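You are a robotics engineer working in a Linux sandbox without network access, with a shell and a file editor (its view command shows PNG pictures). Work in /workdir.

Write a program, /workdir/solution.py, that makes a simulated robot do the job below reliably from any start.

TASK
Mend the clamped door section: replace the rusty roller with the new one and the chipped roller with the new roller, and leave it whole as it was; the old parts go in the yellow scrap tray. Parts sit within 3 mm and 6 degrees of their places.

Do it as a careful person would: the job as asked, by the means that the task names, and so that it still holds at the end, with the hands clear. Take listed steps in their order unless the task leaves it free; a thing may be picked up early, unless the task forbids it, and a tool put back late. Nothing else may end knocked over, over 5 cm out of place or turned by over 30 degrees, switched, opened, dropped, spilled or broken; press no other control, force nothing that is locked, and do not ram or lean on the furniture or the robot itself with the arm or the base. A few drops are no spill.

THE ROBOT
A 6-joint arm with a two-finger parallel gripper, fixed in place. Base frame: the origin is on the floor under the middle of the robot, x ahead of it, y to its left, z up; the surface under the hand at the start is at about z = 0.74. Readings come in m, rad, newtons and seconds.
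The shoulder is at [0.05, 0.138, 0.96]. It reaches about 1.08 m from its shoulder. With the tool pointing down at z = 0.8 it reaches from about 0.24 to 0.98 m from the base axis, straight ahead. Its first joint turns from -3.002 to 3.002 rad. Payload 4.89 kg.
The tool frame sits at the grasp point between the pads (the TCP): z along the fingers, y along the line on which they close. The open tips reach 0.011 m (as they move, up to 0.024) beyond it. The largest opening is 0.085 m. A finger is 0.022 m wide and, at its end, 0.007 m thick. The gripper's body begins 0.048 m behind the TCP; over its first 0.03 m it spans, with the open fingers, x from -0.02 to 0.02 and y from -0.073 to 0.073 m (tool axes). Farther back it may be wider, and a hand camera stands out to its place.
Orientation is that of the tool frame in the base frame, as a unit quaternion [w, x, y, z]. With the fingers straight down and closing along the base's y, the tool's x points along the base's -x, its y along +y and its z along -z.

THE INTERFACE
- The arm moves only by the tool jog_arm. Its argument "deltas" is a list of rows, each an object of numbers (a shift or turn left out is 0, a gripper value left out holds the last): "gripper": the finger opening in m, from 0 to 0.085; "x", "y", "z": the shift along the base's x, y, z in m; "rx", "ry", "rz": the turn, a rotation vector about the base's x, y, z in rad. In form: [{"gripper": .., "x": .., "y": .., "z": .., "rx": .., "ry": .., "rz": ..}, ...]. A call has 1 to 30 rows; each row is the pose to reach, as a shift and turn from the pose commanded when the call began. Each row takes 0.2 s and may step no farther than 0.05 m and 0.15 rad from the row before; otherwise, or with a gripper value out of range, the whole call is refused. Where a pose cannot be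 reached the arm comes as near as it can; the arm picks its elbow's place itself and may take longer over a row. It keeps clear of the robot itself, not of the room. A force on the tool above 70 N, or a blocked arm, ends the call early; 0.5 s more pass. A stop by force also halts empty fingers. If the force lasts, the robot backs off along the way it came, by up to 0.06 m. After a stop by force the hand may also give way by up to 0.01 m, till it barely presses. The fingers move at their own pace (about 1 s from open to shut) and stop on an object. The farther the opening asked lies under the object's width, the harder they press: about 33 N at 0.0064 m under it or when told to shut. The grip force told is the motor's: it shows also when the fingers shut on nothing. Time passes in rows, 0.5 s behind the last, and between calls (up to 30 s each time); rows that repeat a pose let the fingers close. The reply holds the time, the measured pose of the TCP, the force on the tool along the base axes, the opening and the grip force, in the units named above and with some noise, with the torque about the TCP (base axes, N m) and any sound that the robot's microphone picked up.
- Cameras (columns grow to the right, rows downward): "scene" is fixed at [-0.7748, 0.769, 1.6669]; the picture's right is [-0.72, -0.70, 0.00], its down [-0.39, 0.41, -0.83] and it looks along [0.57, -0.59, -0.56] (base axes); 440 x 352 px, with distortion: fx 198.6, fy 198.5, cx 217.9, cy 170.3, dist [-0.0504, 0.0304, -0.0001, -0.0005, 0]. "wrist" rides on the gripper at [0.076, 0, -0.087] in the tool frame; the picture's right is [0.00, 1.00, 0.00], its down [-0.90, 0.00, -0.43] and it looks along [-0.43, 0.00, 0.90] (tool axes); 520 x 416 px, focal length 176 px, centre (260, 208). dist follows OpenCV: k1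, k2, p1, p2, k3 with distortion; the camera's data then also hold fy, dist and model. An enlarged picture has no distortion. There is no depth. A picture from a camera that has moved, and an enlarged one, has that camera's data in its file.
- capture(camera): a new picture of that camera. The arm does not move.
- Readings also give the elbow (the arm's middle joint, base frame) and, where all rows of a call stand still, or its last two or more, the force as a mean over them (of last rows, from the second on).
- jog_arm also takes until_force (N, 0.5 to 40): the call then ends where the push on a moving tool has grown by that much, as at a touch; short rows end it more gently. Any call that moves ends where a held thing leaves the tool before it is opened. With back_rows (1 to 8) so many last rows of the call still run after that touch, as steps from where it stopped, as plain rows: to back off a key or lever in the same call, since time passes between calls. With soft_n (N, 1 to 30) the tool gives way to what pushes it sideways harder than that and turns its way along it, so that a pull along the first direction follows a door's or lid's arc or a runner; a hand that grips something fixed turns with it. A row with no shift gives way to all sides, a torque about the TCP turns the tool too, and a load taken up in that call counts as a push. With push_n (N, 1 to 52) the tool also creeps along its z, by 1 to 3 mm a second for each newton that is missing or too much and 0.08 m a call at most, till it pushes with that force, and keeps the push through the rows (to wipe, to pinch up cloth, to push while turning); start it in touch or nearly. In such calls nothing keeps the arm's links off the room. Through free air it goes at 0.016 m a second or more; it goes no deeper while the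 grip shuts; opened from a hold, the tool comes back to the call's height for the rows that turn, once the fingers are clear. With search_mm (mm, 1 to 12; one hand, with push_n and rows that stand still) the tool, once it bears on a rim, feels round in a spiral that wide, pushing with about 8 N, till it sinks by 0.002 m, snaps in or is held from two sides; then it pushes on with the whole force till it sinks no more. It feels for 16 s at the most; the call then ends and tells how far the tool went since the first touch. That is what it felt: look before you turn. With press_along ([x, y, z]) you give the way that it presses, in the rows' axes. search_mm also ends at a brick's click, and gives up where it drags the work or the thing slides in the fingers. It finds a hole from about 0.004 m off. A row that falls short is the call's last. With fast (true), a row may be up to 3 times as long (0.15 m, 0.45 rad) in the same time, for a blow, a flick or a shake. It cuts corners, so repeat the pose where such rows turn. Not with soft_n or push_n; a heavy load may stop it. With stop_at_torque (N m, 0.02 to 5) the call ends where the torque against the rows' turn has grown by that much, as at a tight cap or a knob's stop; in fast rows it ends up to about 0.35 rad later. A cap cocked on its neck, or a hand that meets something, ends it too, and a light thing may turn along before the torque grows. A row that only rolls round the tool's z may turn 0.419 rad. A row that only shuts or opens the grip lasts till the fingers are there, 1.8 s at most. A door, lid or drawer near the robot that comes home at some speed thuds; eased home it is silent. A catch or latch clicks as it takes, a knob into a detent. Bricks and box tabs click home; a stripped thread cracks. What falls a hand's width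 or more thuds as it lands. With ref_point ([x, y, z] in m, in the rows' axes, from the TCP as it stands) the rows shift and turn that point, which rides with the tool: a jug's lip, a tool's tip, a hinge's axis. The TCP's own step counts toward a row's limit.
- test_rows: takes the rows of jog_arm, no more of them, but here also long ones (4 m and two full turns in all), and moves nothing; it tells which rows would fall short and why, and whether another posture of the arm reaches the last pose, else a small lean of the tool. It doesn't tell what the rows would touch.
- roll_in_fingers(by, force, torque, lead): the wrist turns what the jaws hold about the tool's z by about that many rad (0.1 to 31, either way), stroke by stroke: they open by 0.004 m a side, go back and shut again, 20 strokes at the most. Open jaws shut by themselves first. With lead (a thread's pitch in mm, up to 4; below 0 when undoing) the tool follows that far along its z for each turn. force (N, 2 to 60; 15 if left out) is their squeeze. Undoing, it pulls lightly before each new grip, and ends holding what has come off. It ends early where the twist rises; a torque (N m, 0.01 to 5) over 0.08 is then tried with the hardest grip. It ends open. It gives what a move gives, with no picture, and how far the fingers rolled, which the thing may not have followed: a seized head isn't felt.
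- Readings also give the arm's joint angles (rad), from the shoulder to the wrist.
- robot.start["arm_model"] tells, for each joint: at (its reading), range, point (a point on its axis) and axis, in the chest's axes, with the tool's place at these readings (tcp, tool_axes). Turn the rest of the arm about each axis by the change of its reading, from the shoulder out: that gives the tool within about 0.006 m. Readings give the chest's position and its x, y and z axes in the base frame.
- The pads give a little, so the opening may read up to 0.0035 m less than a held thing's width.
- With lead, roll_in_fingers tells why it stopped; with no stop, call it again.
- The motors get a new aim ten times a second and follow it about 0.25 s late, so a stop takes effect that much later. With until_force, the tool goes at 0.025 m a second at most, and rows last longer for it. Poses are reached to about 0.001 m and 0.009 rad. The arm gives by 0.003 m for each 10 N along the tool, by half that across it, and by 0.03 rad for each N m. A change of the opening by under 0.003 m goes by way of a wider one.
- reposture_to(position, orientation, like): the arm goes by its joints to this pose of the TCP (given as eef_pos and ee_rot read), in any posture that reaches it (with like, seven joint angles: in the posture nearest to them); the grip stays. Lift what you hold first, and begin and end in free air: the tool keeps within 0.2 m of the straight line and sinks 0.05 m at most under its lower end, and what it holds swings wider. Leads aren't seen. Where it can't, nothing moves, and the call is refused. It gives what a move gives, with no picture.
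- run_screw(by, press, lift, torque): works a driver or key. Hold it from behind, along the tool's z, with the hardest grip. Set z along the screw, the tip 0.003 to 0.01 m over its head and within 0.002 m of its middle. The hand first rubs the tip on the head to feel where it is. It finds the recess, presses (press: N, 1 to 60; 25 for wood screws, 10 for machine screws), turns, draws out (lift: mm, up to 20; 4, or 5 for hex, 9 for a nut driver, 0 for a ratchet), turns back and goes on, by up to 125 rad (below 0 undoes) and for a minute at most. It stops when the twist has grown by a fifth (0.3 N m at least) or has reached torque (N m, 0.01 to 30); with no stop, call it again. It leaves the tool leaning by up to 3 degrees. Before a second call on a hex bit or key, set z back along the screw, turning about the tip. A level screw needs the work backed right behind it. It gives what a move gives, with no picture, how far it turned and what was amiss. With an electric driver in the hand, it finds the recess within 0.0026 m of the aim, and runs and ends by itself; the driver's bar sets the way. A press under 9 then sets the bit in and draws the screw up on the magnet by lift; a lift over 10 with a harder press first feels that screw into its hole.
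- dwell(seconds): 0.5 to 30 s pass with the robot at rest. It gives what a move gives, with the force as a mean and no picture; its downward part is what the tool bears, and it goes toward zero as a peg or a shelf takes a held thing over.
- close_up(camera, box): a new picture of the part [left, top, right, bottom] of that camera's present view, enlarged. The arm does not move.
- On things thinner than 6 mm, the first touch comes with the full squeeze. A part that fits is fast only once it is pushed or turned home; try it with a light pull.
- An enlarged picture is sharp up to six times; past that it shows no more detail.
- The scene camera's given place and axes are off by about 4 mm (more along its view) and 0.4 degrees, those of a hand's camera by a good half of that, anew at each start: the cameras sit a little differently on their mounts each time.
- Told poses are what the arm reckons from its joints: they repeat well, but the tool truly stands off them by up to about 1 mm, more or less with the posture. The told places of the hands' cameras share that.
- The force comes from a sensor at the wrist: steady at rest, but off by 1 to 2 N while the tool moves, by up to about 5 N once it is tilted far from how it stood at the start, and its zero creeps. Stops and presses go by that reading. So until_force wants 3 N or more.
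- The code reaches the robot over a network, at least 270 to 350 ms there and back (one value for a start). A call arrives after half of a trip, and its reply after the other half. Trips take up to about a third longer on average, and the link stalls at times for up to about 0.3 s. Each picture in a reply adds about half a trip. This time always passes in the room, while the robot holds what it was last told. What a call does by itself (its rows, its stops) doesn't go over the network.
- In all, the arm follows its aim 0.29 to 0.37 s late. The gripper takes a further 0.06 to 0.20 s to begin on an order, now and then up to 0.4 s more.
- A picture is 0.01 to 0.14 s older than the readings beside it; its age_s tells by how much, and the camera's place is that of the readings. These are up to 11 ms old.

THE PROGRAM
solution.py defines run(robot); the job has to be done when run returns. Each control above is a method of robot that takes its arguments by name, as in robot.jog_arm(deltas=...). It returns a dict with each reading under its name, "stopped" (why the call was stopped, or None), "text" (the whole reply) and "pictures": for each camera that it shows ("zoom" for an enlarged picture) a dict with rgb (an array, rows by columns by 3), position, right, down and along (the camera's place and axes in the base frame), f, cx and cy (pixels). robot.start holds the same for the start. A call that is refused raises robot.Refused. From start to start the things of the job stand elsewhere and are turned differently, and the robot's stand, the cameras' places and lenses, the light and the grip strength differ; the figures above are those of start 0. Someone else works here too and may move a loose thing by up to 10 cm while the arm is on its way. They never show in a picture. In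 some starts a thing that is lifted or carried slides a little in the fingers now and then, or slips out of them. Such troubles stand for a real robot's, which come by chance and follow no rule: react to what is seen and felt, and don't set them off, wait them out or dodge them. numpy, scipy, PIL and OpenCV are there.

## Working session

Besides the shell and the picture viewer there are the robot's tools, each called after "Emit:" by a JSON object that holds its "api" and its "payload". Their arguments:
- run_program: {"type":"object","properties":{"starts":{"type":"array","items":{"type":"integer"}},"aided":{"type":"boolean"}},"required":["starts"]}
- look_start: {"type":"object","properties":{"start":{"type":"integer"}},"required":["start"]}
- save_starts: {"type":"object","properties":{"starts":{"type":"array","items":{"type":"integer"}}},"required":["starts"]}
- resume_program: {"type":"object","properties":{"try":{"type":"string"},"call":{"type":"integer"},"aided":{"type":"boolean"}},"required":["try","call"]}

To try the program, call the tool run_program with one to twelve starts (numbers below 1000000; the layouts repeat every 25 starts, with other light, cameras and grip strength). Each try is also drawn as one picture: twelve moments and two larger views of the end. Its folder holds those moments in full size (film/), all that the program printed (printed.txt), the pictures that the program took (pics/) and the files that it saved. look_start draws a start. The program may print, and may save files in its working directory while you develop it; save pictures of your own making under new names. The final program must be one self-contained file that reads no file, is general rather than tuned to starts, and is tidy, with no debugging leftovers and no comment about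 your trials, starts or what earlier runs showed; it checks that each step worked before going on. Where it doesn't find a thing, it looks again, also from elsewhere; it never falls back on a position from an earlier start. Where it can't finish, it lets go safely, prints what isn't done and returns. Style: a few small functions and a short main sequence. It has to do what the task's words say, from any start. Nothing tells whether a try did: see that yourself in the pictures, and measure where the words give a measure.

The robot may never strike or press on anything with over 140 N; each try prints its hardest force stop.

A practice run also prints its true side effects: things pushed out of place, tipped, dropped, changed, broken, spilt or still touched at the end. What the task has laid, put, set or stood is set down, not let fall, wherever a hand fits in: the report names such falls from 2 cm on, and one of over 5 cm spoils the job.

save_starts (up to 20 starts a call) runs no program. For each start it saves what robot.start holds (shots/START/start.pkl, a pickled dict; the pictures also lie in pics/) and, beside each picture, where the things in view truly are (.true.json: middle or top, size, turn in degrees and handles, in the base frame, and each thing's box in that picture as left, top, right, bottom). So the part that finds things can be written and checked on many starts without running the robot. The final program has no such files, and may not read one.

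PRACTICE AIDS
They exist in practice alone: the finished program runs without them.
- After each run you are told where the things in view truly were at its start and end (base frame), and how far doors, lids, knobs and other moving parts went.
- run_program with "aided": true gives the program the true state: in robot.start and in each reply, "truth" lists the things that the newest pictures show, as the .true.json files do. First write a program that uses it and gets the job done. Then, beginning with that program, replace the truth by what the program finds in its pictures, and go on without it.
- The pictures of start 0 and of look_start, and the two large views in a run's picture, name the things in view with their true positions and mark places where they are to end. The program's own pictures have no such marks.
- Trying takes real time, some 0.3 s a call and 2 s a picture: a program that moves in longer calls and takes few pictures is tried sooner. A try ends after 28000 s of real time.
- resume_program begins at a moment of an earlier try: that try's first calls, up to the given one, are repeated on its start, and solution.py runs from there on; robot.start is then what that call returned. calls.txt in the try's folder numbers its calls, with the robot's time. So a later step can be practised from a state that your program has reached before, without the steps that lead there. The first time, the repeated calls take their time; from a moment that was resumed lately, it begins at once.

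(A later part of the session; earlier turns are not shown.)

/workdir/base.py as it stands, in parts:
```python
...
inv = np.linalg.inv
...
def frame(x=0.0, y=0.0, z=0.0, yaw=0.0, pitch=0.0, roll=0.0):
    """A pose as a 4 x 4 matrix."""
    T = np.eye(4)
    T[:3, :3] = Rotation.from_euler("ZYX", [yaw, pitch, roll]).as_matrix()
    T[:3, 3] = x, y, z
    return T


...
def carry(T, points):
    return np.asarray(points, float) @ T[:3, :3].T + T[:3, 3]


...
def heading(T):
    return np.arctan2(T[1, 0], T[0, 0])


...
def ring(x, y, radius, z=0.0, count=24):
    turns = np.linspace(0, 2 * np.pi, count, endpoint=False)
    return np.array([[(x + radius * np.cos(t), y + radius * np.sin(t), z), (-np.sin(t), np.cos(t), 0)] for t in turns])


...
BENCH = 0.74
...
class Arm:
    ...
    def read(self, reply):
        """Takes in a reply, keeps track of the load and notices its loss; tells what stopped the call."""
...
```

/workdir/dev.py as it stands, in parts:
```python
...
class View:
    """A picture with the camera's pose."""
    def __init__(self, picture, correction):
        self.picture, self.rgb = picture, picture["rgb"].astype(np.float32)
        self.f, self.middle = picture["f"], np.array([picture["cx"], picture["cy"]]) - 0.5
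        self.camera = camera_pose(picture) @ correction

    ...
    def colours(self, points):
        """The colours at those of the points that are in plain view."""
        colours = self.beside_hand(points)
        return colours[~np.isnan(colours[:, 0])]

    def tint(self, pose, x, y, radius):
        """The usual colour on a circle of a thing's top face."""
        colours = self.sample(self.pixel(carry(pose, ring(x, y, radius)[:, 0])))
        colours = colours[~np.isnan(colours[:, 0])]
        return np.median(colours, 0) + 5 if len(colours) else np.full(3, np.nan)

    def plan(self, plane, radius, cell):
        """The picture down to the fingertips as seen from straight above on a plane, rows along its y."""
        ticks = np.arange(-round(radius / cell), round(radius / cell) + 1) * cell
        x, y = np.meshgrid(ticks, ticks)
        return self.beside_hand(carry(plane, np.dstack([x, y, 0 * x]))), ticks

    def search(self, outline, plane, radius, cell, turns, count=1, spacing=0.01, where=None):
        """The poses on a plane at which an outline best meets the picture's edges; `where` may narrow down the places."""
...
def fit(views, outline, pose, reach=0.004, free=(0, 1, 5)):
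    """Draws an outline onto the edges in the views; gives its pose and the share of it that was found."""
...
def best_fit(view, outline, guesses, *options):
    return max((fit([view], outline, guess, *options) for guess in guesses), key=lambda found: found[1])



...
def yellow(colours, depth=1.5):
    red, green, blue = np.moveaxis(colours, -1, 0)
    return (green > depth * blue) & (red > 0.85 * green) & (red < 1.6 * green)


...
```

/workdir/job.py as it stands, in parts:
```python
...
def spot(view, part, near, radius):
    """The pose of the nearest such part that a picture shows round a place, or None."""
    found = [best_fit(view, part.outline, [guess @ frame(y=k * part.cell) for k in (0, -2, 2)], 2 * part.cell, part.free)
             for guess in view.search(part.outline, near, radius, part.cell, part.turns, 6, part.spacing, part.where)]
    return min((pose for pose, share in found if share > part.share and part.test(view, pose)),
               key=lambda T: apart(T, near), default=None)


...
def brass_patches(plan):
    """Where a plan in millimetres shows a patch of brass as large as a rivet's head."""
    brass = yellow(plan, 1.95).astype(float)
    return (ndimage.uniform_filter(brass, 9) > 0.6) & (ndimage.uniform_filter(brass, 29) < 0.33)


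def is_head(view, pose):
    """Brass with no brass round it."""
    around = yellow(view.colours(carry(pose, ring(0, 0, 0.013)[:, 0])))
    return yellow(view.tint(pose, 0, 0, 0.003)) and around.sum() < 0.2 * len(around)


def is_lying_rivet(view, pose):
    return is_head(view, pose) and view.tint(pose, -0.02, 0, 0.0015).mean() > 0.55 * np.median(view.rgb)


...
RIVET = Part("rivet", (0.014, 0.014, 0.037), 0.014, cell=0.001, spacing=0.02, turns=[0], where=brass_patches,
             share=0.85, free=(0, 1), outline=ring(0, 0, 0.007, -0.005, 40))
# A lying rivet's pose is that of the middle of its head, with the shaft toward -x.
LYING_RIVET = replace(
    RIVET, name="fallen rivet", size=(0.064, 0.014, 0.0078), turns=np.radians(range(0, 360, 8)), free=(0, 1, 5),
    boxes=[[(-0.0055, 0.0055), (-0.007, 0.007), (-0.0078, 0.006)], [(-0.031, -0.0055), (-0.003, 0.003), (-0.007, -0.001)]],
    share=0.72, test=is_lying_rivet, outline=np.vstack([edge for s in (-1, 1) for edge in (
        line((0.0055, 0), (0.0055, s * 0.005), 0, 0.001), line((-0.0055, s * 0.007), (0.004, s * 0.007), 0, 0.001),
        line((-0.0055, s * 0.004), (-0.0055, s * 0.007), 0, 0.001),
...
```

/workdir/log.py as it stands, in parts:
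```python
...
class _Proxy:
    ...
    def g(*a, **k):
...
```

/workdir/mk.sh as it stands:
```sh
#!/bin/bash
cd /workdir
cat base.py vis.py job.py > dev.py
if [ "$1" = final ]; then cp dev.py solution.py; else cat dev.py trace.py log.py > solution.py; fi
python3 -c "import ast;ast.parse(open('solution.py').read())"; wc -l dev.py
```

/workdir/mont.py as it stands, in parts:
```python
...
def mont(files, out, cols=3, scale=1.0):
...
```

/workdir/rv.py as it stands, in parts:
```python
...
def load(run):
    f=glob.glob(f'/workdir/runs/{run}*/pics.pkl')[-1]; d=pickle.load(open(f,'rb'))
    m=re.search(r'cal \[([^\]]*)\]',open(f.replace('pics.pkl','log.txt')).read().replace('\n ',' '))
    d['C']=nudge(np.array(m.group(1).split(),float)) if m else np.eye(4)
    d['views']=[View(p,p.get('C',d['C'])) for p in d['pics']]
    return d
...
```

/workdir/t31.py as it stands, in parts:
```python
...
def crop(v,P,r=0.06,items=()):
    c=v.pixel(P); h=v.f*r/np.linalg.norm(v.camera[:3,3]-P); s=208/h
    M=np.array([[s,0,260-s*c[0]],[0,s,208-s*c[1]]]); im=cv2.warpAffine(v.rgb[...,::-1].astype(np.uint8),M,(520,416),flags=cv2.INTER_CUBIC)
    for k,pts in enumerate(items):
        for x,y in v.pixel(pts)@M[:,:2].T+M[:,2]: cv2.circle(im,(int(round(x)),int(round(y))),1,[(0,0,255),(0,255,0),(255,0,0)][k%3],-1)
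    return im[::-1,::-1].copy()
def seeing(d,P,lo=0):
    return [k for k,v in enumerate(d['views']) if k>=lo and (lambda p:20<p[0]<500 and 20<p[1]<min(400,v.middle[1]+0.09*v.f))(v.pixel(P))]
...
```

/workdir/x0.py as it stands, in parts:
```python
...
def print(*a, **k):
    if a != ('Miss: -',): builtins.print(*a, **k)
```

```bash
cd /workdir && cat x0.py e10.py e9.py trace.py log.py; cat t33.py t34.py sm.py lg.sh rv.py
```

```text
def setup(robot):
    arm = Arm(robot)
    ends = [SimpleNamespace(worn=replace(w), new=replace(NEW), rivet=replace(RIVET)) for w in (RUSTY, CHIPPED)]
    site = SimpleNamespace(ends=ends, strip=replace(STRIP), tray=replace(TRAY), block=replace(BLOCK))
    site.things = [site.strip, site.tray, site.block] + [part for end in ends for part in (end.worn, end.new, end.rivet)]
    site.attempt = 0
    survey(arm, site)
    _S['site'] = site
    return arm, site

def drop(arm, shift, rows=5, lead=3):
    """Opens the fingers while moving: they are open after about `lead` rows."""
    d = [dict(zip('xyz', map(float, np.array(shift) * (k + 1)))) for k in range(rows)]
    d[max(0, lead - 2)]['gripper'] = min(0.085, arm.width + 0.03)
    part, arm.load = arm.load, None
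    arm.read(arm.robot.jog_arm(deltas=d)); arm.aim = arm.pose
    part.pose = arm.pose @ arm.hold; part.upset = True; arm.losses.append(part.pose)

def state(arm, D, name):
    T = arm.robot.capture(camera='scene')['truth'] + arm.robot.capture(camera='wrist')['truth']
    return sorted({(t['tilt'], tuple(np.round(carry(inv(D), t['centre']), 3).tolist()), round(t['yaw'] - np.degrees(heading(D)))) for t in T if t['name'] == name})


def nearest(arm, site, name, near):
    arm.rise(CLEAR + 0.04); arm.hover(level(near, BENCH, heading(site.door)), 0.3)
    T = [t for t in arm.robot.capture(camera='wrist')['truth'] if t['name'] == name]
    if not T: return None
    t = min(T, key=lambda t: np.linalg.norm(np.array(t['centre'])[:2] - near[:2, 3]) + (name == 'push rivet' and t['tilt'] == 0))
    return (*np.round(1000 * carry(inv(level(site.door, BENCH)), t['centre'])).astype(int).tolist(), 'yaw', round(t['yaw'] - np.degrees(heading(site.door))), 'tilt', t['tilt'])


def after_slip(arm, site, step, *a):
    def f(arm, site):
        if not site.attempt: raise Miss('-')
        step(arm, site, *a)
    return insist(arm, site, f)

import builtins
def print(*a, **k):
    if a != ('Miss: -',): builtins.print(*a, **k)

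def run(robot):
    arm, site = setup(robot); D = site.door
    rng = np.random.default_rng(int(abs(D[0, 3] * 1e6))); U = rng.uniform
    insist(arm, site, park_strip)
    end = site.ends[0]
    for k in range(7):
        try:
            draw_rivet(arm, end.rivet, find_rivet(arm, site, end))
            x, y = [(rng.choice([-0.165, 0.165]), U(-0.07, -0.02)), (U(-0.2, 0.2), U(-0.09, -0.05)), (U(-0.32, -0.28), U(-0.1, -0.06))][k % 3 if k < 6 else 0]
            u = D[:3, 1] * rng.choice([-0.018, 0.018]) if k % 3 != 1 else D[:3, 0] * rng.choice([-0.018, 0.018])
            goal = frame(*-2.3 * u) @ level(D @ frame(x, y), CLEAR + 0.015) @ DOWN
            travel(arm, goal, CLEAR + 0.015)
            drop(arm, u, 4)
        except Miss as m: print(m)
        robot.dwell(seconds=2)
        note('== drop', k); n = _S['n']
        print(k, 'pic', len(_S['pics']), nearest(arm, site, 'push rivet', level(end.rivet.pose, BENCH) @ frame(y=-0.03)), end=' ')
        if not after_slip(arm, site, park_rivet, end): return
        print('calls', _S['n'] - n)

def again(arm, site, roller, pocket):
    let_go(arm, site); take_loose_roller(arm, site, roller, pocket)

def leave(arm, pose):
    part = arm.load; goal = pose @ inv(arm.hold)
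    travel(arm, frame(0, 0, 0.02) @ goal)
    arm.feel(frame(z=-0.015) @ goal, 3, 0.0015)
    arm.release(); arm.grip(0.085)
    arm.go(arm.aim @ frame(z=-0.06)); arm.rise(CLEAR + 0.04)
    part.upset = True

def edge(arm, site, roller, rng, place):
    D = site.door; turn = rng.choice([0, 0, np.pi, np.pi / 2])
    let_go(arm, site); locate(arm, site, roller)
    mid = frame(0, 0, -0.015) @ frame(z=fingertip(0.066)) @ DOWN
    spot_ = free_place(arm, site, replace(roller, boxes=None, size=(0.09, 0.09, 0.019)), mid, (0, -0.13))
    take(arm, roller, frame(0, 0, -0.015, 0 if abs(heading(inv(D) @ roller.pose)) < 1.57 else np.pi) @ frame(z=fingertip(0.066)) @ DOWN, last_look=True)
    set_down(arm, min((spot_ @ frame(yaw=-turn + e) for e in (np.pi / 2, -np.pi / 2)), key=lambda T: abs(arm.posture(T @ inv(arm.hold))[1])))
    grip = frame(0, 0, -0.005, turn, roll=-0.9) @ frame(z=fingertip(0.08) - 0.001) @ DOWN
    if abs(abs(turn) - np.pi / 2) < 0.1: grip = frame(0, -0.0035) @ grip
    take(arm, roller, grip, opening=0.08)
    leave(arm, level(place, BENCH + 0.03) @ frame(pitch=0.3 * (turn == 0) * rng.choice([-1, 1]), roll=1.5) @ frame(yaw=-turn) @ frame(z=0.0095))

def lean(arm, foot, tilt):
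    """Wheel end on the bench at foot, the back raised toward +y."""
    leave(arm, level(foot, BENCH + 0.003) @ frame(roll=tilt) @ frame(0, 0.028, 0.019))

def run(robot):
    arm, site = setup(robot); D = site.door
    rng = np.random.default_rng(int(abs(D[0, 3] * 1e6))); U = rng.uniform
    insist(arm, site, park_strip)
    end = site.ends[0]; roller = end.new; py = (inv(D) @ site.parking)[1, 3]
    locate(arm, site, site.tray)
    def under(arm):
        goal = level(D @ frame(U(-0.008, 0.008), -0.06, 0, U(-0.2, 0.2)), BENCH + 0.0205) @ inv(arm.hold)
        travel(arm, goal); arm.feel(frame(*D[:3, 1] * U(0.03, 0.04)) @ goal, 5); arm.release(); arm.rise(CLEAR); roller.upset = True
    cases = dict(
        foot=lambda: lean(arm, D @ frame(rng.choice([-0.08, 0.08]) + U(-0.02, 0.02), -0.062, 0, U(-0.3, 0.3)), 0.62),
        edge=lambda: edge(arm, site, roller, rng, D @ frame(U(-0.1, 0.1), -0.052, 0, U(-0.5, 0.5))),
        strip=lambda: lean(arm, D @ frame(U(-0.1, 0.1), py - 0.052, 0, U(-0.6, 0.6)), 0.5),
        under=lambda: under(arm),
        block=lambda: lean(arm, site.block.pose @ frame(U(-0.02, 0.02), -0.062, 0, U(-0.3, 0.3)), 0.68),
        edge2=lambda: edge(arm, site, roller, rng, D @ frame(rng.choice([-1, 1]) * U(0.1, 0.2), -0.072, 0, U(-0.7, 0.7))))
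    if not insist(arm, site, again, roller, end.pocket): return
    for k in rng.permutation(list(cases)):
        try: cases[k]()
        except Miss as m:
            print('setup', m); let_go(arm, site); arm.release()
        note('== drop', k); n = _S['n']; _S['tag'] = k
        print(k, 'pic', len(_S['pics']), nearest(arm, site, 'new roller', roller.pose))
        roller.pose = frame(*U(-0.06, 0.06, 2)) @ roller.pose
        if not after_slip(arm, site, again, roller, end.pocket): return
        print('  calls', _S['n'] - n)
    let_go(arm, site)
_TRACE = 'find_door locate calibrate measure seen_hold free_place covered tray_place take set_down take_strip lay_strip_flat flip_strip lay_ready take_loose_roller take_fallen_rivet find_rivet draw_rivet push_rivet let_go survey park_strip park_rivet scrap_roller insert_roller refit_rivet refit_strip'.split()


# ================= development harness =================
import time as _time, traceback as _tb, pickle as _pk
_LOG = open('log.txt', 'w'); _S = {'D': np.eye(4), 'n': 0, 'depth': 0, 'pics': [], 'arm': None, 'true': {}}
def _p(T):
    E = inv(_S['D']) @ T
    return '(%.4f %.4f %.4f y%.1f)' % (*E[:3, 3], np.degrees(heading(E)))
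def _fmt(x):
    if isinstance(x, np.ndarray) and x.shape == (4, 4): return _p(x) if x[2, 3] > 0.5 else 'rel' + _fmt(np.r_[x[:3, 3]]) + 'lean%.0f' % np.degrees(np.arccos(min(1, abs(x[2, 2]))))
    if isinstance(x, np.ndarray): return np.array2string(x, precision=4, suppress_small=True) if x.size < 10 else '..'
    if isinstance(x, float): return '%.4f' % x
    if hasattr(x, 'name'): return x.name + ('' if x.pose is None else _p(x.pose))
    if isinstance(x, (tuple, list)): return '[' + ' '.join(map(_fmt, x)) + ']' if len(x) < 7 else '[..]'
    return str(x) if isinstance(x, (str, int, bool, type(None), np.bool_)) else '.'
def note(*a):
    print('  ' * _S['depth'] + ' '.join(map(_fmt, a)), file=_LOG, flush=True)
def _true(r, radius):
    return [f"{t['name'][:7]}{_p(frame(*t.get('centre', t.get('top')), np.radians(t.get('yaw', 0))))}t{t.get('tilt')}" for t in r.get('truth') or []
            if t.get('tilt') is not None and np.linalg.norm(np.array(t.get('centre', t.get('top'))) - _S['tcp']) < radius]
class _Proxy:
    def __init__(s, r): s._r = r; s.start = r.start; s.Refused = r.Refused
    def __getattr__(s, name):
        def call(**k):
            r = getattr(s._r, name)(**k); _S['n'] += 1; arm = _S['arm']
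            if name in ('close_up', 'capture'):
                pic = list(r['pictures'].values())[0]
                _S['pics'].append(dict(pic, n=_S['n'], T=arm.pose, C=arm.correction, truth=r.get('truth'), load=arm.load and arm.load.name, hold=arm.hold, solids=_S.get('site') and solids(_S['site']), tag=_S.get('tag')))
                note(f"#{_S['n']} pic{len(_S['pics'])-1}", *_true(r, 0.1))
                if arm.load and r.get('truth'):
                    P = arm.load.pose
                    near = [t for t in r['truth'] if t.get('tilt') is not None and t['name'].endswith(arm.load.name[-5:]) and np.linalg.norm(np.array(t['centre']) - P[:3, 3]) < 0.04]
                    for t in near: note('HELD', t['name'], carry(inv(P), t['centre']) + [0, 0, arm.load.size[2] / 2], 'tilt', t['tilt'], 'want %.0f' % np.degrees(np.arccos(min(1, P[2, 2]))))
            elif 'eef_pos' in r:
                T = frame(*r['eef_pos']); T[:3, :3] = Rotation.from_quat(np.roll(r['ee_rot'], -1)).as_matrix(); _S['tcp'] = T[:3, 3]
                F = _S['D'][:3, :3].T @ r['force']
                extra = {a: b for a, b in r.items() if a not in _S['keys'] and not a.startswith(('joints allow', 'stop', 'mean', 'heard')) and a not in ('stopped', 'text', 'pictures', 'truth')}
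                snd = [l for l in r['text'].splitlines() if 'sound' in l.lower() or 'hear' in l.lower()]
                note(f"#{_S['n']} t{r['clock']:.0f}", name[:3], len(k.get('deltas', [])), *[f'{a}={b}' for a, b in k.items() if a != 'deltas'], T @ inv(DOWN), 'lean%.0f' % np.degrees(np.arccos(min(1, -T[2, 2]))),
                     'F(%.1f %.1f %.1f)' % tuple(F), 'w%.4f' % r['gripper_width'], (r['stopped'] or '')[:48], *snd, 'EXTRA ' + str(extra) if extra else '')
            return r
        return call
def _wrap(f, name, quiet=False):
    def g(*a, **k):
        if not quiet: note('>', name, *[x for x in a if _fmt(x) != '.'])
        _S['depth'] += 1
        try: r = f(*a, **k)
        except Exception as e:
            _S['depth'] -= 1; note('!', name, repr(e)); raise
        _S['depth'] -= 1
        if name == 'find_door': _S['D'] = level(r, 0)
        if name == 'measure' and a[1] is DOOR: note('door moved by', r[0]); _S['D'] = level(r[0], 0)
        if name == 'calibrate': note('cal', np.r_[a[0].correction[:3, 3], rotvec(a[0].correction)])
        if r is not None: note('<', name, r)
        return r
    return g
for _n in _TRACE: globals()[_n] = _wrap(globals()[_n], _n, _n in ('fit', 'covered', 'seen_hold', 'loose_grip'))
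_fit = fit
def fit(views, outline, pose, reach=0.004, free=(0, 1, 5)):
    r = _fit(views, outline, pose, reach, free)
    import sys as _sys
    if _sys._getframe(1).f_code.co_name != '<genexpr>': note('< fit', r)
    return r
best_fit = _wrap(best_fit, 'best_fit', True)
_init, _feel = Arm.__init__, Arm.feel
def _init2(self, robot): _S['arm'] = self; _init(self, robot)
def _feel2(self, goal, force, step=0.002):
    if self.load and force != 6 and force != 35 and self.robot.start.get('truth') is not None: self.zoom(self.pose @ frame(z=0.025), 0.04)
    return _feel(self, goal, force, step)
Arm.__init__, Arm.feel = _init2, _feel2
_run = run
def run(robot):
    _S['keys'] = set(robot.start); _S['tcp'] = np.array(robot.start['eef_pos'])
    try: _run(_Proxy(robot))
    except Exception: note(_tb.format_exc()); print('CRASH', _tb.format_exc()[-70:].splitlines()[-1])
    _pk.dump({'pics': _S['pics'], 'D': _S['D']}, open('pics.pkl', 'wb'))
"""Dataset of loose rivets seen from the searching height."""
from t31 import *
import os
out=[]
for f in sorted(glob.glob('runs/*/pics.pkl')):
    run=f.split('/')[1]
    if int(run[:3])<20: continue
    try: d=load(run)
    except Exception as e: continue
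    seen={}
    for k,(p,v) in enumerate(zip(d['pics'],d['views'])):
        if not 1.1<v.camera[2,3]<1.16 or p.get('load') or v.f<300: continue
        for t in p.get('truth') or []:
            if t['name']!='push rivet': continue
            c=np.array(t['centre'])
            if t['tilt']<5 and (abs(c[2]-0.784)<0.005 or abs(c[2]-0.763)<0.002): continue
            px=v.pixel(c)
            if not(30<px[0]<490 and 30<px[1]<min(386,v.middle[1]+0.09*v.f-30)): continue
            key=tuple(np.round(c,3)); dist=np.hypot(*(c-p['T'][:3,3])[:2])
            if dist>0.22: continue
            seen.setdefault(key,[]).append((dist,k,t))
    for key,L in seen.items():
        L.sort(key=lambda e:e[0]); pick=[L[0]]+[L[i] for i in {len(L)//2,len(L)-1} if i>0 and L[i][0]>L[0][0]+0.03]
        for dist,k,t in pick: out.append(dict(run=run,k=k,t=t,pic=d['pics'][k],C=d['pics'][k].get('C',d['C']),D=d['D'],dist=dist))
pickle.dump(out,open('rivets.pkl','wb')); print(len(out),len({(o['run'],tuple(o['t']['centre'])) for o in out}),len({o['run'] for o in out}))
from t31 import *
from multiprocessing import Pool
S=pickle.load(open('rivets.pkl','rb'))
def one(o):
    v=View(o['pic'],o['C']); c=np.array(o['t']['centre']); part=LYING_RIVET
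    if not 70<o['t']['tilt']<100: return None
    near=frame(*c[:2],c[2]+0.0018,heading(o['D']))
    img,ticks=v.plan(near,0.04,0.001); m=yellow(img,1.95).astype(float)
    a=ndimage.uniform_filter(m,9); r=[]
    for g in v.search(part.outline,near,0.03,part.cell,part.turns,3,part.spacing,part.where):
        T,s=best_fit(v,part.outline,[g@frame(y=j*part.cell) for j in (0,-2,2)],0.002,part.free)
        err=np.linalg.norm((T@frame(-0.013))[:2,3]-c[:2]); r.append((s,err,is_head(v,T),is_lying_rivet(v,T)))
    r=max(r) if r else None
    ok=r and r[0]>part.share and r[1]<0.004 and r[3]
    return ok,'%s %d d%.2f %s fill %.2f %s'%(o['run'],o['k'],o['dist'],np.round(carry(inv(o['D']),c),3),a.max(),r and '%.2f err %.1f %s %s'%(r[0],r[1]*1e3,*r[2:]))
if __name__=='__main__':
    R=[r for r in Pool(4).map(one,S) if r]
    print(sum(bool(r[0]) for r in R),len(R))
    for ok,s in R:
        if not ok: print(s)
"""Short account of a run's logs."""
import sys,glob,re,numpy as np
for f in sorted(glob.glob(f'/workdir/runs/{sys.argv[1]}_start*/log.txt')):
    L=open(f).read().splitlines(); print('==',f.split('/')[-2]); step=''; last=''
    for i,l in enumerate(L):
        if l.startswith('> '): step=l.split()[1]
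        if l.lstrip().startswith('#') and ' t' in l[:20]: last=l.strip()
        if l.startswith('! '): print('  ',l[2:110],'|',last[:62])
        if 'search_mm' in l: print('   search in',step,l.strip()[:12], re.sub(r'.*\] ','',l)[:90])
        if 'EXTRA' in l and 'search_mm' not in l: print('   extra',step,l.strip()[:10],l.split('EXTRA')[1][:110])
        m=re.search(r'HELD (.*) \[(.*)\] tilt (\S+) want (\S+)',l)
        if m:
            d=np.array(m.group(2).split(),float)
            if np.linalg.norm(d)>0.0023 or abs(float(m.group(3))-float(m.group(4)))>1: print('   slid',step,l.strip(),L[i-1].split()[:2])
#!/bin/bash
# lg.sh run from to
awk "/$2/,/$3/" runs/$1/log.txt | grep -v "< fit\|< best_fit" | sed 's/new roller/NR/g; s/  */ /g; s/until_force/uf/' | cut -c1-${W:-130}
from dev import *
import pickle,glob,re
from mont import mont
def load(run):
    f=glob.glob(f'/workdir/runs/{run}*/pics.pkl')[-1]; d=pickle.load(open(f,'rb'))
    m=re.search(r'cal \[([^\]]*)\]',open(f.replace('pics.pkl','log.txt')).read().replace('\n ',' '))
    d['C']=nudge(np.array(m.group(1).split(),float)) if m else np.eye(4)
    d['views']=[View(p,p.get('C',d['C'])) for p in d['pics']]
    return d
def draw(v,items=(),label=''):
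    im=v.rgb[...,::-1].astype(np.uint8).copy()
    for k,(o,P) in enumerate(items):
        for x,y in v.pixel(carry(P,o[:,0])):
            if abs(x)<3000 and abs(y)<3000: cv2.circle(im,(int(round(x)),int(round(y))),1,[(0,0,255),(0,255,0),(255,0,0)][k%3],-1)
    im=im[::-1,::-1].copy(); cv2.putText(im,str(label),(5,18),0,0.6,(255,0,255),2); return im
if __name__=='__main__':
    import sys
    d=load(sys.argv[1]); ks=list(map(int,sys.argv[2:])) or range(len(d['views']))
    ims=[draw(d['views'][k],label=k) for k in ks]
    mont(ims,'v/m.png',3 if len(ims)<10 else 4 if len(ims)<17 else 7,1 if len(ims)<10 else 0.75 if len(ims)<17 else 0.45)
```

```bash
cd /workdir && cat t31.py; ./mk.sh; python3 t34.py; for s in 112 118 119; do echo == $s; cat runs/043_start$s/printed.txt | head -30; done
```

```text
from rv import *
def crop(v,P,r=0.06,items=()):
    c=v.pixel(P); h=v.f*r/np.linalg.norm(v.camera[:3,3]-P); s=208/h
    M=np.array([[s,0,260-s*c[0]],[0,s,208-s*c[1]]]); im=cv2.warpAffine(v.rgb[...,::-1].astype(np.uint8),M,(520,416),flags=cv2.INTER_CUBIC)
    for k,pts in enumerate(items):
        for x,y in v.pixel(pts)@M[:,:2].T+M[:,2]: cv2.circle(im,(int(round(x)),int(round(y))),1,[(0,0,255),(0,255,0),(255,0,0)][k%3],-1)
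    return im[::-1,::-1].copy()
def seeing(d,P,lo=0):
    return [k for k,v in enumerate(d['views']) if k>=lo and (lambda p:20<p[0]<500 and 20<p[1]<min(400,v.middle[1]+0.09*v.f))(v.pixel(P))]
if __name__=='__main__':
    a=load('042_start118'); D=a['D']; P=carry(D,[0.077,-0.0233,0.746])
    ks=seeing(a,P,46); print(ks)
    ims=[]
    for k in ks[:6]:
        v=a['views'][k]; print(k,np.round(carry(inv(D),v.camera[:3,3]),3),round(v.f))
        ims.append(crop(v,P,0.05,[carry(D,line((0.04,-0.016),(0.12,-0.016),0.74)[:,0]),carry(D,line((0.0,-0.021),(0.05,-0.021),0.762)[:,0])]))
        near=level(D@frame(0.077,-0.023),BENCH+0.0078,heading(D)); part=LYING_RIVET
        for g in v.search(part.outline,near,0.03,part.cell,part.turns,3,part.spacing,part.where):
            T,s=best_fit(v,part.outline,[g@frame(y=j*part.cell) for j in (0,-2,2)],0.002,part.free)
            print('   ',np.round((inv(D)@T)[:2,3],4),round(np.degrees(heading(inv(D)@T))),round(s,2),is_head(v,T),is_lying_rivet(v,T))
    mont(ims,'v/m.png',3,1)
1125 dev.py
71 79
029_start164 22 d0.01 [-0.254 -0.17   0.746] fill 1.00 0.90 err 5.0 True True
029_start164 47 d0.01 [-0.263 -0.053  0.746] fill 0.72 0.94 err 5.0 True True
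029_start164 63 d0.12 [-0.263 -0.053  0.746] fill 0.96 0.82 err 5.4 True True
042_start118 44 d0.10 [ 0.072 -0.026  0.746] fill 0.79 0.90 err 27.0 True True
043_start112 14 d0.01 [ 0.105 -0.039  0.746] fill 0.93 0.83 err 4.5 True True
043_start112 17 d0.03 [ 0.065 -0.121  0.746] fill 1.00 0.91 err 4.6 True True
043_start112 60 d0.01 [-0.191 -0.115  0.746] fill 0.51 None
043_start112 33 d0.20 [-0.191 -0.115  0.746] fill 0.54 None
== 112
0 pic 10 (105, -39, 6, 'yaw', 88, 'tilt', 81) Miss: the rivet slipped out of the fingers
Miss: no fallen rivet was found
Miss: no fallen rivet was found
Miss: no fallen rivet was found
== 118
0 pic 12 (169, -147, 6, 'yaw', 1, 'tilt', 81) calls 27
1 pic 19 (-223, -58, 18, 'yaw', 3, 'tilt', 180) Miss: no fallen rivet was found
Miss: no fallen rivet was found
Miss: no fallen rivet was found
Miss: no fallen rivet was found
== 119
0 pic 10 (159, -52, 6, 'yaw', 11, 'tilt', 81) Miss: the rivet is not in the fingers
Miss: the rivet is not in the fingers
calls 58
1 pic 24 (-115, -76, 6, 'yaw', 186, 'tilt', 81) calls 47
2 pic 34 (-315, -158, 6, 'yaw', 171, 'tilt', 81) calls 23
3 pic 40 (158, -121, 6, 'yaw', 170, 'tilt', 81) calls 48
4 pic 50 (-163, -66, 6, 'yaw', 106, 'tilt', 81) calls 47
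5 pic 60 (-337, -162, 6, 'yaw', 194, 'tilt', 81) calls 23
6 pic 66 (-165, -164, 6, 'yaw', -56, 'tilt', 81) calls 45
```

```bash
cd /workdir && cat > t35.py <<'E'
from t31 import *
ims=[]
for run,k,xyz in (('043_start112',60,(-0.191,-0.115,0.746)),('043_start112',14,(0.105,-0.039,0.746)),('043_start118',20,(-0.223,-0.058,0.758)),('043_start118',21,(-0.223,-0.058,0.758)),('043_start119',11,(0.159,-0.052,0.746)),('043_start119',12,(0.159,-0.052,0.746))):
    a=load(run); P=carry(a['D'],xyz); ks=seeing(a,P,k); v=a['views'][ks[0]]; print(run,ks[:5],np.round(carry(inv(a['D']),v.camera[:3,3]),3),np.median(v.rgb,(0,1)))
    ims.append(crop(v,P,0.04))
mont(ims,'v/m.png',3,1)
E
python3 t35.py
```

```text
043_start112 [60, 61, 62, 63, 64] [-0.184 -0.18   1.128] [195. 205. 205.]
043_start112 [14, 15, 17, 25, 33] [ 0.117 -0.119  1.127] [186. 192. 192.]
043_start118 [22, 23, 24, 25, 26] [-0.221 -0.138  1.13 ] [218. 217. 203.]
043_start118 [22, 23, 24, 25, 26] [-0.221 -0.138  1.13 ] [218. 217. 203.]
043_start119 [13, 14, 17, 18, 21] [ 0.164 -0.168  1.125] [187. 187. 174.]
043_start119 [13, 14, 17, 18, 21] [ 0.164 -0.168  1.125] [187. 187. 174.]
```

View /workdir/v/m.png

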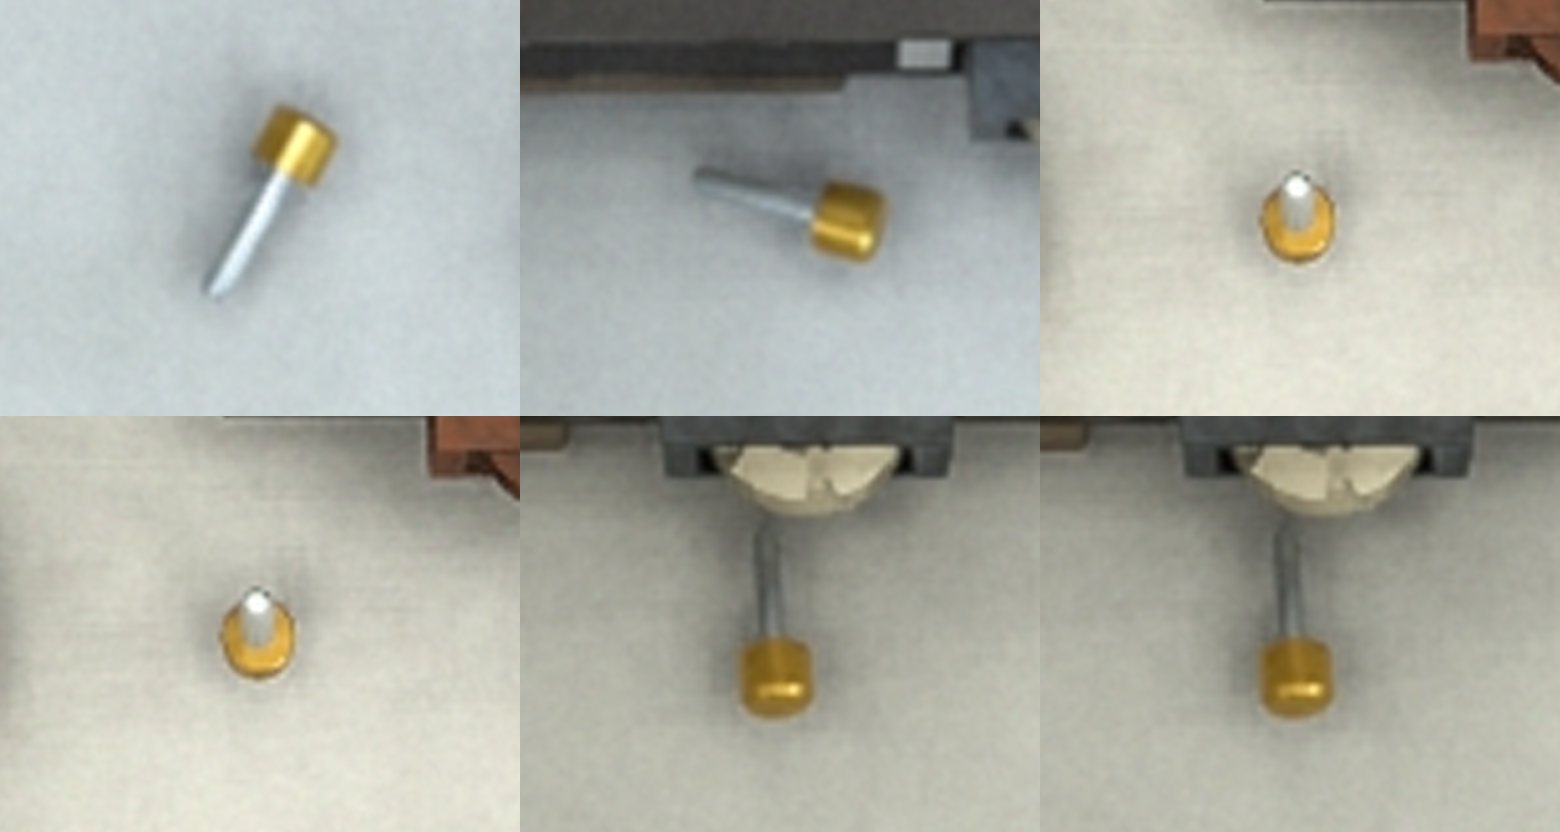

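```bash
cd /workdir && python3 t33.py && python3 - <<'E'
from t31 import *
S=pickle.load(open('rivets.pkl','rb'))
seen=set()
for o in S:
    t=o['t']; key=(o['run'],tuple(np.round(t['centre'],3)))
    if key in seen: continue
    seen.add(key)
    if not 78<t['tilt']<84: print(o['run'],o['k'],np.round(carry(inv(o['D']),t['centre']),3),t['tilt'])
print(len(seen))
E
```

```text
94 61 14
021_start141 13 [ 0.097 -0.109  0.758] 0
029_start164 47 [-0.263 -0.053  0.746] 87
030_start163 221 [ 0.004 -0.126  0.758] 0
030_start164 95 [ 0.005 -0.125  0.758] 0
031_start164 13 [ 0.005 -0.125  0.758] 0
042_start112 50 [ 0.165 -0.015  0.81 ] 0
043_start118 75 [-0.223 -0.058  0.758] 180
61
```

```bash
cd /workdir && cat > t36.py <<'E'
from t31 import *
from multiprocessing import Pool
S=pickle.load(open('rivets.pkl','rb'))
def fills(o):
    v=View(o['pic'],o['C']); c=np.array(o['t']['centre'])
    near=frame(*c[:2],c[2]+0.0018,heading(o['D']))
    img,ticks=v.plan(near,0.04,0.001)
    return [ndimage.uniform_filter(yellow(img,d).astype(float),9).max() for d in (1.95,1.8,1.65,1.5)]
F=np.array([fills(o) for o in S]); print(np.round(np.percentile(F,[0,2,5,20,50],axis=0),2))
# wood, brass
R=[]
for f in sorted(glob.glob('runs/*/pics.pkl')):
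    run=f.split('/')[1]
    if int(run[:3]) not in (35,36,37,39,40,41,42,43): continue
    try: d=load(run)
    except Exception: continue
    w=[];b=[];g=[]
    for p,v in list(zip(d['pics'],d['views']))[:12]:
        for t in p.get('truth') or []:
            if 'block' in t['name'] and 'centre' in t:
                T=frame(*t['centre'][:2],0.77); c=v.tint(T,0,0,0.01)
                if not np.isnan(c[0]): w.append(c[1]/c[2])
        m=np.median(v.rgb,(0,1)); g.append(m[1]/m[2])
    if w: R.append((run,np.round(np.max(w),2),np.round(np.median(g),2)))
print(sorted(R,key=lambda r:-r[1])[:12]); print(sorted(R,key=lambda r:r[2])[:5]); print(len(R))
E
python3 t36.py 2>&1 | sed 's/np.float32//g'
```

```text
[[0.44 0.53 0.58 0.69]
 [0.46 0.56 0.64 0.72]
 [0.59 0.69 0.77 0.9 ]
 [0.76 0.89 0.98 1.  ]
 [0.99 1.   1.   1.  ]]
[('037_start176', (1.09), (1.1)), ('040_start105', (1.09), (1.1)), ('036_start176', (1.08), (1.09)), ('041_start110', (1.08), (1.11)), ('043_start119', (1.08), (1.09)), ('042_start118', (1.06), (1.08)), ('043_start118', (1.06), (1.08)), ('035_start173', (1.05), (1.09)), ('036_start175', (1.05), (1.05)), ('040_start101', (1.05), (1.08)), ('037_start175', (1.02), (1.05)), ('042_start124', (1.01), (1.03))]
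[('042_start112', (0.98), (1.0)), ('043_start112', (0.97), (1.0)), ('036_start177', (0.99), (1.01)), ('037_start177', (0.99), (1.02)), ('041_start117', (0.99), (1.02))]
18
```

```bash
cd /workdir && python3 - <<'E' 2>&1 | sed 's/np.float32//g'
from t31 import *
R=[]
for f in sorted(glob.glob('runs/*/pics.pkl')):
    run=f.split('/')[1]
    if int(run[:3])<33: continue
    try: d=load(run)
    except Exception: continue
    for p,v in list(zip(d['pics'],d['views']))[:9]:
        if v.f>600:
            c=np.median(v.rgb[200:216,252:268],(0,1)); R.append((run,np.round(c[1]/c[2],2),np.round(c[0]/c[1],2))); break
print(len(R)); print(sorted(R,key=lambda r:-r[1])[:8]); print(sorted(R,key=lambda r:r[1])[:4])
print([ (t['name'],list(t)) for t in d['pics'][3]['truth']][:3])
E
```

```text
24
[('036_start176', (1.65), (1.34)), ('037_start176', (1.65), (1.33)), ('040_start105', (1.65), (1.36)), ('034_start174', (1.64), (1.35)), ('041_start110', (1.61), (1.35)), ('034_start173', (1.6), (1.29)), ('040_start101', (1.59), (1.34)), ('035_start173', (1.58), (1.3))]
[('043_start112', (1.44), (1.25)), ('042_start112', (1.45), (1.24)), ('036_start177', (1.5), (1.24)), ('037_start177', (1.5), (1.24))]
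[('new roller', ['name', 'centre', 'size', 'yaw', 'tilt', 'foot_top_z']), ('new roller', ['name', 'centre', 'size', 'yaw', 'tilt', 'foot_top_z']), ('cover strip', ['name', 'centre', 'size', 'yaw', 'tilt', 'foot_top_z'])]
```

```bash
cd /workdir && python3 - <<'E' 2>&1 | sed 's/np.float32//g; s/np.float64//g'
from t31 import *
R=[]
for f in sorted(glob.glob('runs/*/pics.pkl')):
    run=f.split('/')[1]
    if int(run[:3])<30: continue
    try: d=load(run)
    except Exception: continue
    for k,(p,v) in enumerate(zip(d['pics'],d['views'])):
        if p.get('load') or v.f<600: continue
        for t in p.get('truth') or []:
            if t['name']=='push rivet' and t['tilt']<3:
                T=frame(*t['centre'])@frame(z=0.0185)
                if 0.09<p['T'][2,3]-T[2,3]<0.11 and np.hypot(*(p['T']-T)[:2,3])<0.01:
                    c=v.tint(T,0,0,0.004); R.append((np.round(c[1]/c[2],2),np.round(c[0]/c[1],2),run,k))
R.sort(); print(len(R),R[:6],R[-2:])
E
```

```text
15 [((2.6), (1.17), '042_start124', 19), ((2.6), (1.17), '042_start124', 45), ((2.61), (1.17), '042_start124', 38), ((2.62), (1.17), '042_start124', 28), ((2.62), (1.17), '042_start124', 58), ((2.62), (1.17), '042_start124', 67)] [((2.78), (1.28), '043_start119', 65), ((2.81), (1.29), '043_start119', 59)]
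```

```bash
cd /workdir && cp job.py job7.py && cp base.py base7.py && cat ed.py && python3 - <<'E'
from ed import *
s=open('job.py').read()
s=s.replace("""    brass = yellow(plan, 1.95).astype(float)
    return (ndimage.uniform_filter(brass, 9) > 0.6)""","""    brass = yellow(plan, 1.8).astype(float)
    return (ndimage.uniform_filter(brass, 9) > 0.42)""")
s=s.replace("""    around = yellow(view.colours(carry(pose, ring(0, 0, 0.013)[:, 0])))
    return yellow(view.tint(pose, 0, 0, 0.003)) and around.sum() < 0.2 * len(around)


def is_lying_rivet(view, pose):
    return is_head(view, pose) and view.tint(pose, -0.02, 0, 0.0015).mean() > 0.55 * np.median(view.rgb)
""","""    inside, around = (yellow(view.colours(carry(pose, ring(0, 0, radius)[:, 0]))) for radius in (0.0045, 0.013))
    return inside.sum() > 0.5 * len(inside) and around.sum() < 0.2 * len(around)
""")
s=s.replace("""share=0.85, free=(0, 1), outline=ring(0, 0, 0.007, -0.005, 40))
""","""test=is_head, free=(0, 1), outline=ring(0, 0, 0.007, -0.005, 40))
RIVET_HEAD = replace(RIVET, name="rivet's head", size=(0.014, 0.014, 0.011))
""")
s=s.replace("share=0.72, test=is_lying_rivet, outline=","share=0.72, outline=")
open('job.py','w').write(s)
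E
./mk.sh; cat > t37.py <<'E'
"""All guises on the rivet dataset: what is found first, and how far off."""
from t31 import *
from multiprocessing import Pool
S=pickle.load(open('rivets.pkl','rb'))
def one(o):
    v=View(o['pic'],o['C']); c=np.array(o['t']['centre']); tilt=o['t']['tilt']
    floor=c[2]-(0.006 if 70<tilt<100 else 0.0185); r={}
    for part in (LYING_RIVET,RIVET,RIVET_HEAD):
        near=frame(*c[:2],floor+part.size[2],heading(o['D']))
        T=spot(v,part,near,0.03)
        if T is not None:
            r[part.name]=(round(1e3*np.linalg.norm((T@frame(-0.013*(part is LYING_RIVET)))[:2,3]-c[:2]),1),round(fit([v],part.outline,T,0.001,part.free)[1],2))
    ok=r.get('fallen rivet',(99,))[0]<5.5 if 70<tilt<100 else False
    return ok,'%s %d d%.2f %s t%d %s'%(o['run'],o['k'],o['dist'],np.round(carry(inv(o['D']),c),3),tilt,r),len(r)
if __name__=='__main__':
    R=Pool(4).map(one,S)
    print(sum(bool(r[0]) for r in R),len(R),np.bincount([r[2] for r in R]))
    for ok,s,_ in R:
        if not ok: print(s.replace('np.float64',''))
E
python3 t37.py
```

```text
def sub(s,a,c):
    assert s.count(a)==1,(s.count(a),a); return s.replace(a,c)
def between(s,a,z,c):
    i=s.index(a); k=s.index(z,i); return s[:i]+c+s[k:]
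1122 dev.py
76 94 [ 0  3 14 77]
021_start141 13 d0.03 [ 0.097 -0.109  0.758] t0 {'rivet': ((0.4), (0.97)), "rivet's head": ((6.0), (1.0))}
021_start141 17 d0.10 [ 0.097 -0.109  0.758] t0 {'rivet': ((1.4), (1.0)), "rivet's head": ((10.2), (1.0))}
021_start141 29 d0.20 [ 0.097 -0.109  0.758] t0 {'rivet': ((2.2), (0.77)), "rivet's head": ((18.6), (0.97))}
030_start163 221 d0.00 [ 0.004 -0.126  0.758] t0 {'rivet': ((2.5), (0.97)), "rivet's head": ((8.5), (1.0))}
030_start163 65 d0.05 [ 0.004 -0.126  0.758] t0 {'rivet': ((2.6), (0.95)), "rivet's head": ((12.6), (1.0))}
030_start163 143 d0.19 [ 0.004 -0.126  0.758] t0 {'fallen rivet': ((1.1), (0.8)), 'rivet': ((3.5), (0.85)), "rivet's head": ((8.2), (0.9))}
030_start164 95 d0.00 [ 0.005 -0.125  0.758] t0 {'rivet': ((1.0), (1.0)), "rivet's head": ((7.4), (0.97))}
030_start164 219 d0.06 [ 0.005 -0.125  0.758] t0 {'rivet': ((1.5), (0.95)), "rivet's head": ((11.7), (0.97))}
030_start164 192 d0.19 [ 0.005 -0.125  0.758] t0 {'fallen rivet': ((2.4), (0.78)), 'rivet': ((1.9), (0.76)), "rivet's head": ((10.0), (0.8))}
031_start164 13 d0.01 [ 0.005 -0.125  0.758] t0 {'rivet': ((1.2), (1.0)), "rivet's head": ((7.6), (0.97))}
042_start112 50 d0.02 [ 0.165 -0.015  0.81 ] t0 {'rivet': ((8.9), (0.63))}
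042_start112 13 d0.06 [ 0.165 -0.015  0.81 ] t0 {'rivet': ((1.4), (0.92)), "rivet's head": ((11.9), (0.79))}
042_start118 15 d0.04 [ 0.158 -0.067  0.746] t81 {'rivet': ((10.1), (0.77)), "rivet's head": ((11.8), (0.9))}
042_start118 44 d0.10 [ 0.072 -0.026  0.746] t81 {'fallen rivet': ((27.0), (0.91)), 'rivet': ((4.7), (0.75)), "rivet's head": ((12.5), (0.74))}
043_start112 17 d0.03 [ 0.065 -0.121  0.746] t81 {'rivet': ((15.4), (0.87)), "rivet's head": ((13.2), (1.0))}
043_start118 75 d0.00 [-0.223 -0.058  0.758] t180 {'fallen rivet': ((11.3), (0.74)), 'rivet': ((6.0), (0.99)), "rivet's head": ((1.3), (0.99))}
043_start118 166 d0.05 [-0.223 -0.058  0.758] t180 {'rivet': ((5.5), (0.98)), "rivet's head": ((0.9), (0.95))}
043_start118 79 d0.11 [-0.223 -0.058  0.758] t180 {'rivet': ((2.2), (0.99)), "rivet's head": ((1.2), (0.92))}
```

```bash
cd /workdir && cat > t38.py <<'E'
from t31 import *
S=pickle.load(open('rivets.pkl','rb')); ims=[]
for run,k in (('042_start118',15),('043_start112',17),('042_start118',44),('043_start118',75),('042_start112',50),('029_start164',47)):
    o=[o for o in S if o['run']==run and o['k']==k][0]
    v=View(o['pic'],o['C']); c=np.array(o['t']['centre']); part=LYING_RIVET
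    near=frame(*c[:2],BENCH+0.0078,heading(o['D'])); items=[]
    for g in v.search(part.outline,near,0.03,part.cell,part.turns,3,part.spacing,part.where):
        T,s=best_fit(v,part.outline,[g@frame(y=j*part.cell) for j in (0,-2,2)],0.002,part.free)
        print(run,k,round(s,2),is_head(v,T),[(yellow(v.colours(carry(T,ring(0,0,r)[:,0])))).mean().round(2) for r in (0.0045,0.013)]); items.append(carry(T,part.outline[:,0]))
    ims.append(crop(v,c,0.04,items))
mont(ims,'v/m.png',3,1)
E
python3 t38.py
```

```text
042_start118 15 0.92 False [np.float64(0.42), np.float64(0.0)]
043_start112 17 0.91 False [np.float64(0.5), np.float64(0.0)]
042_start118 44 0.9 True [np.float64(0.71), np.float64(0.0)]
043_start118 75 0.74 True [np.float64(0.75), np.float64(0.0)]
042_start112 50 0.63 False [np.float64(0.5), np.float64(0.29)]
042_start112 50 0.73 False [np.float64(0.5), np.float64(0.33)]
029_start164 47 0.94 True [np.float64(0.54), np.float64(0.0)]
```

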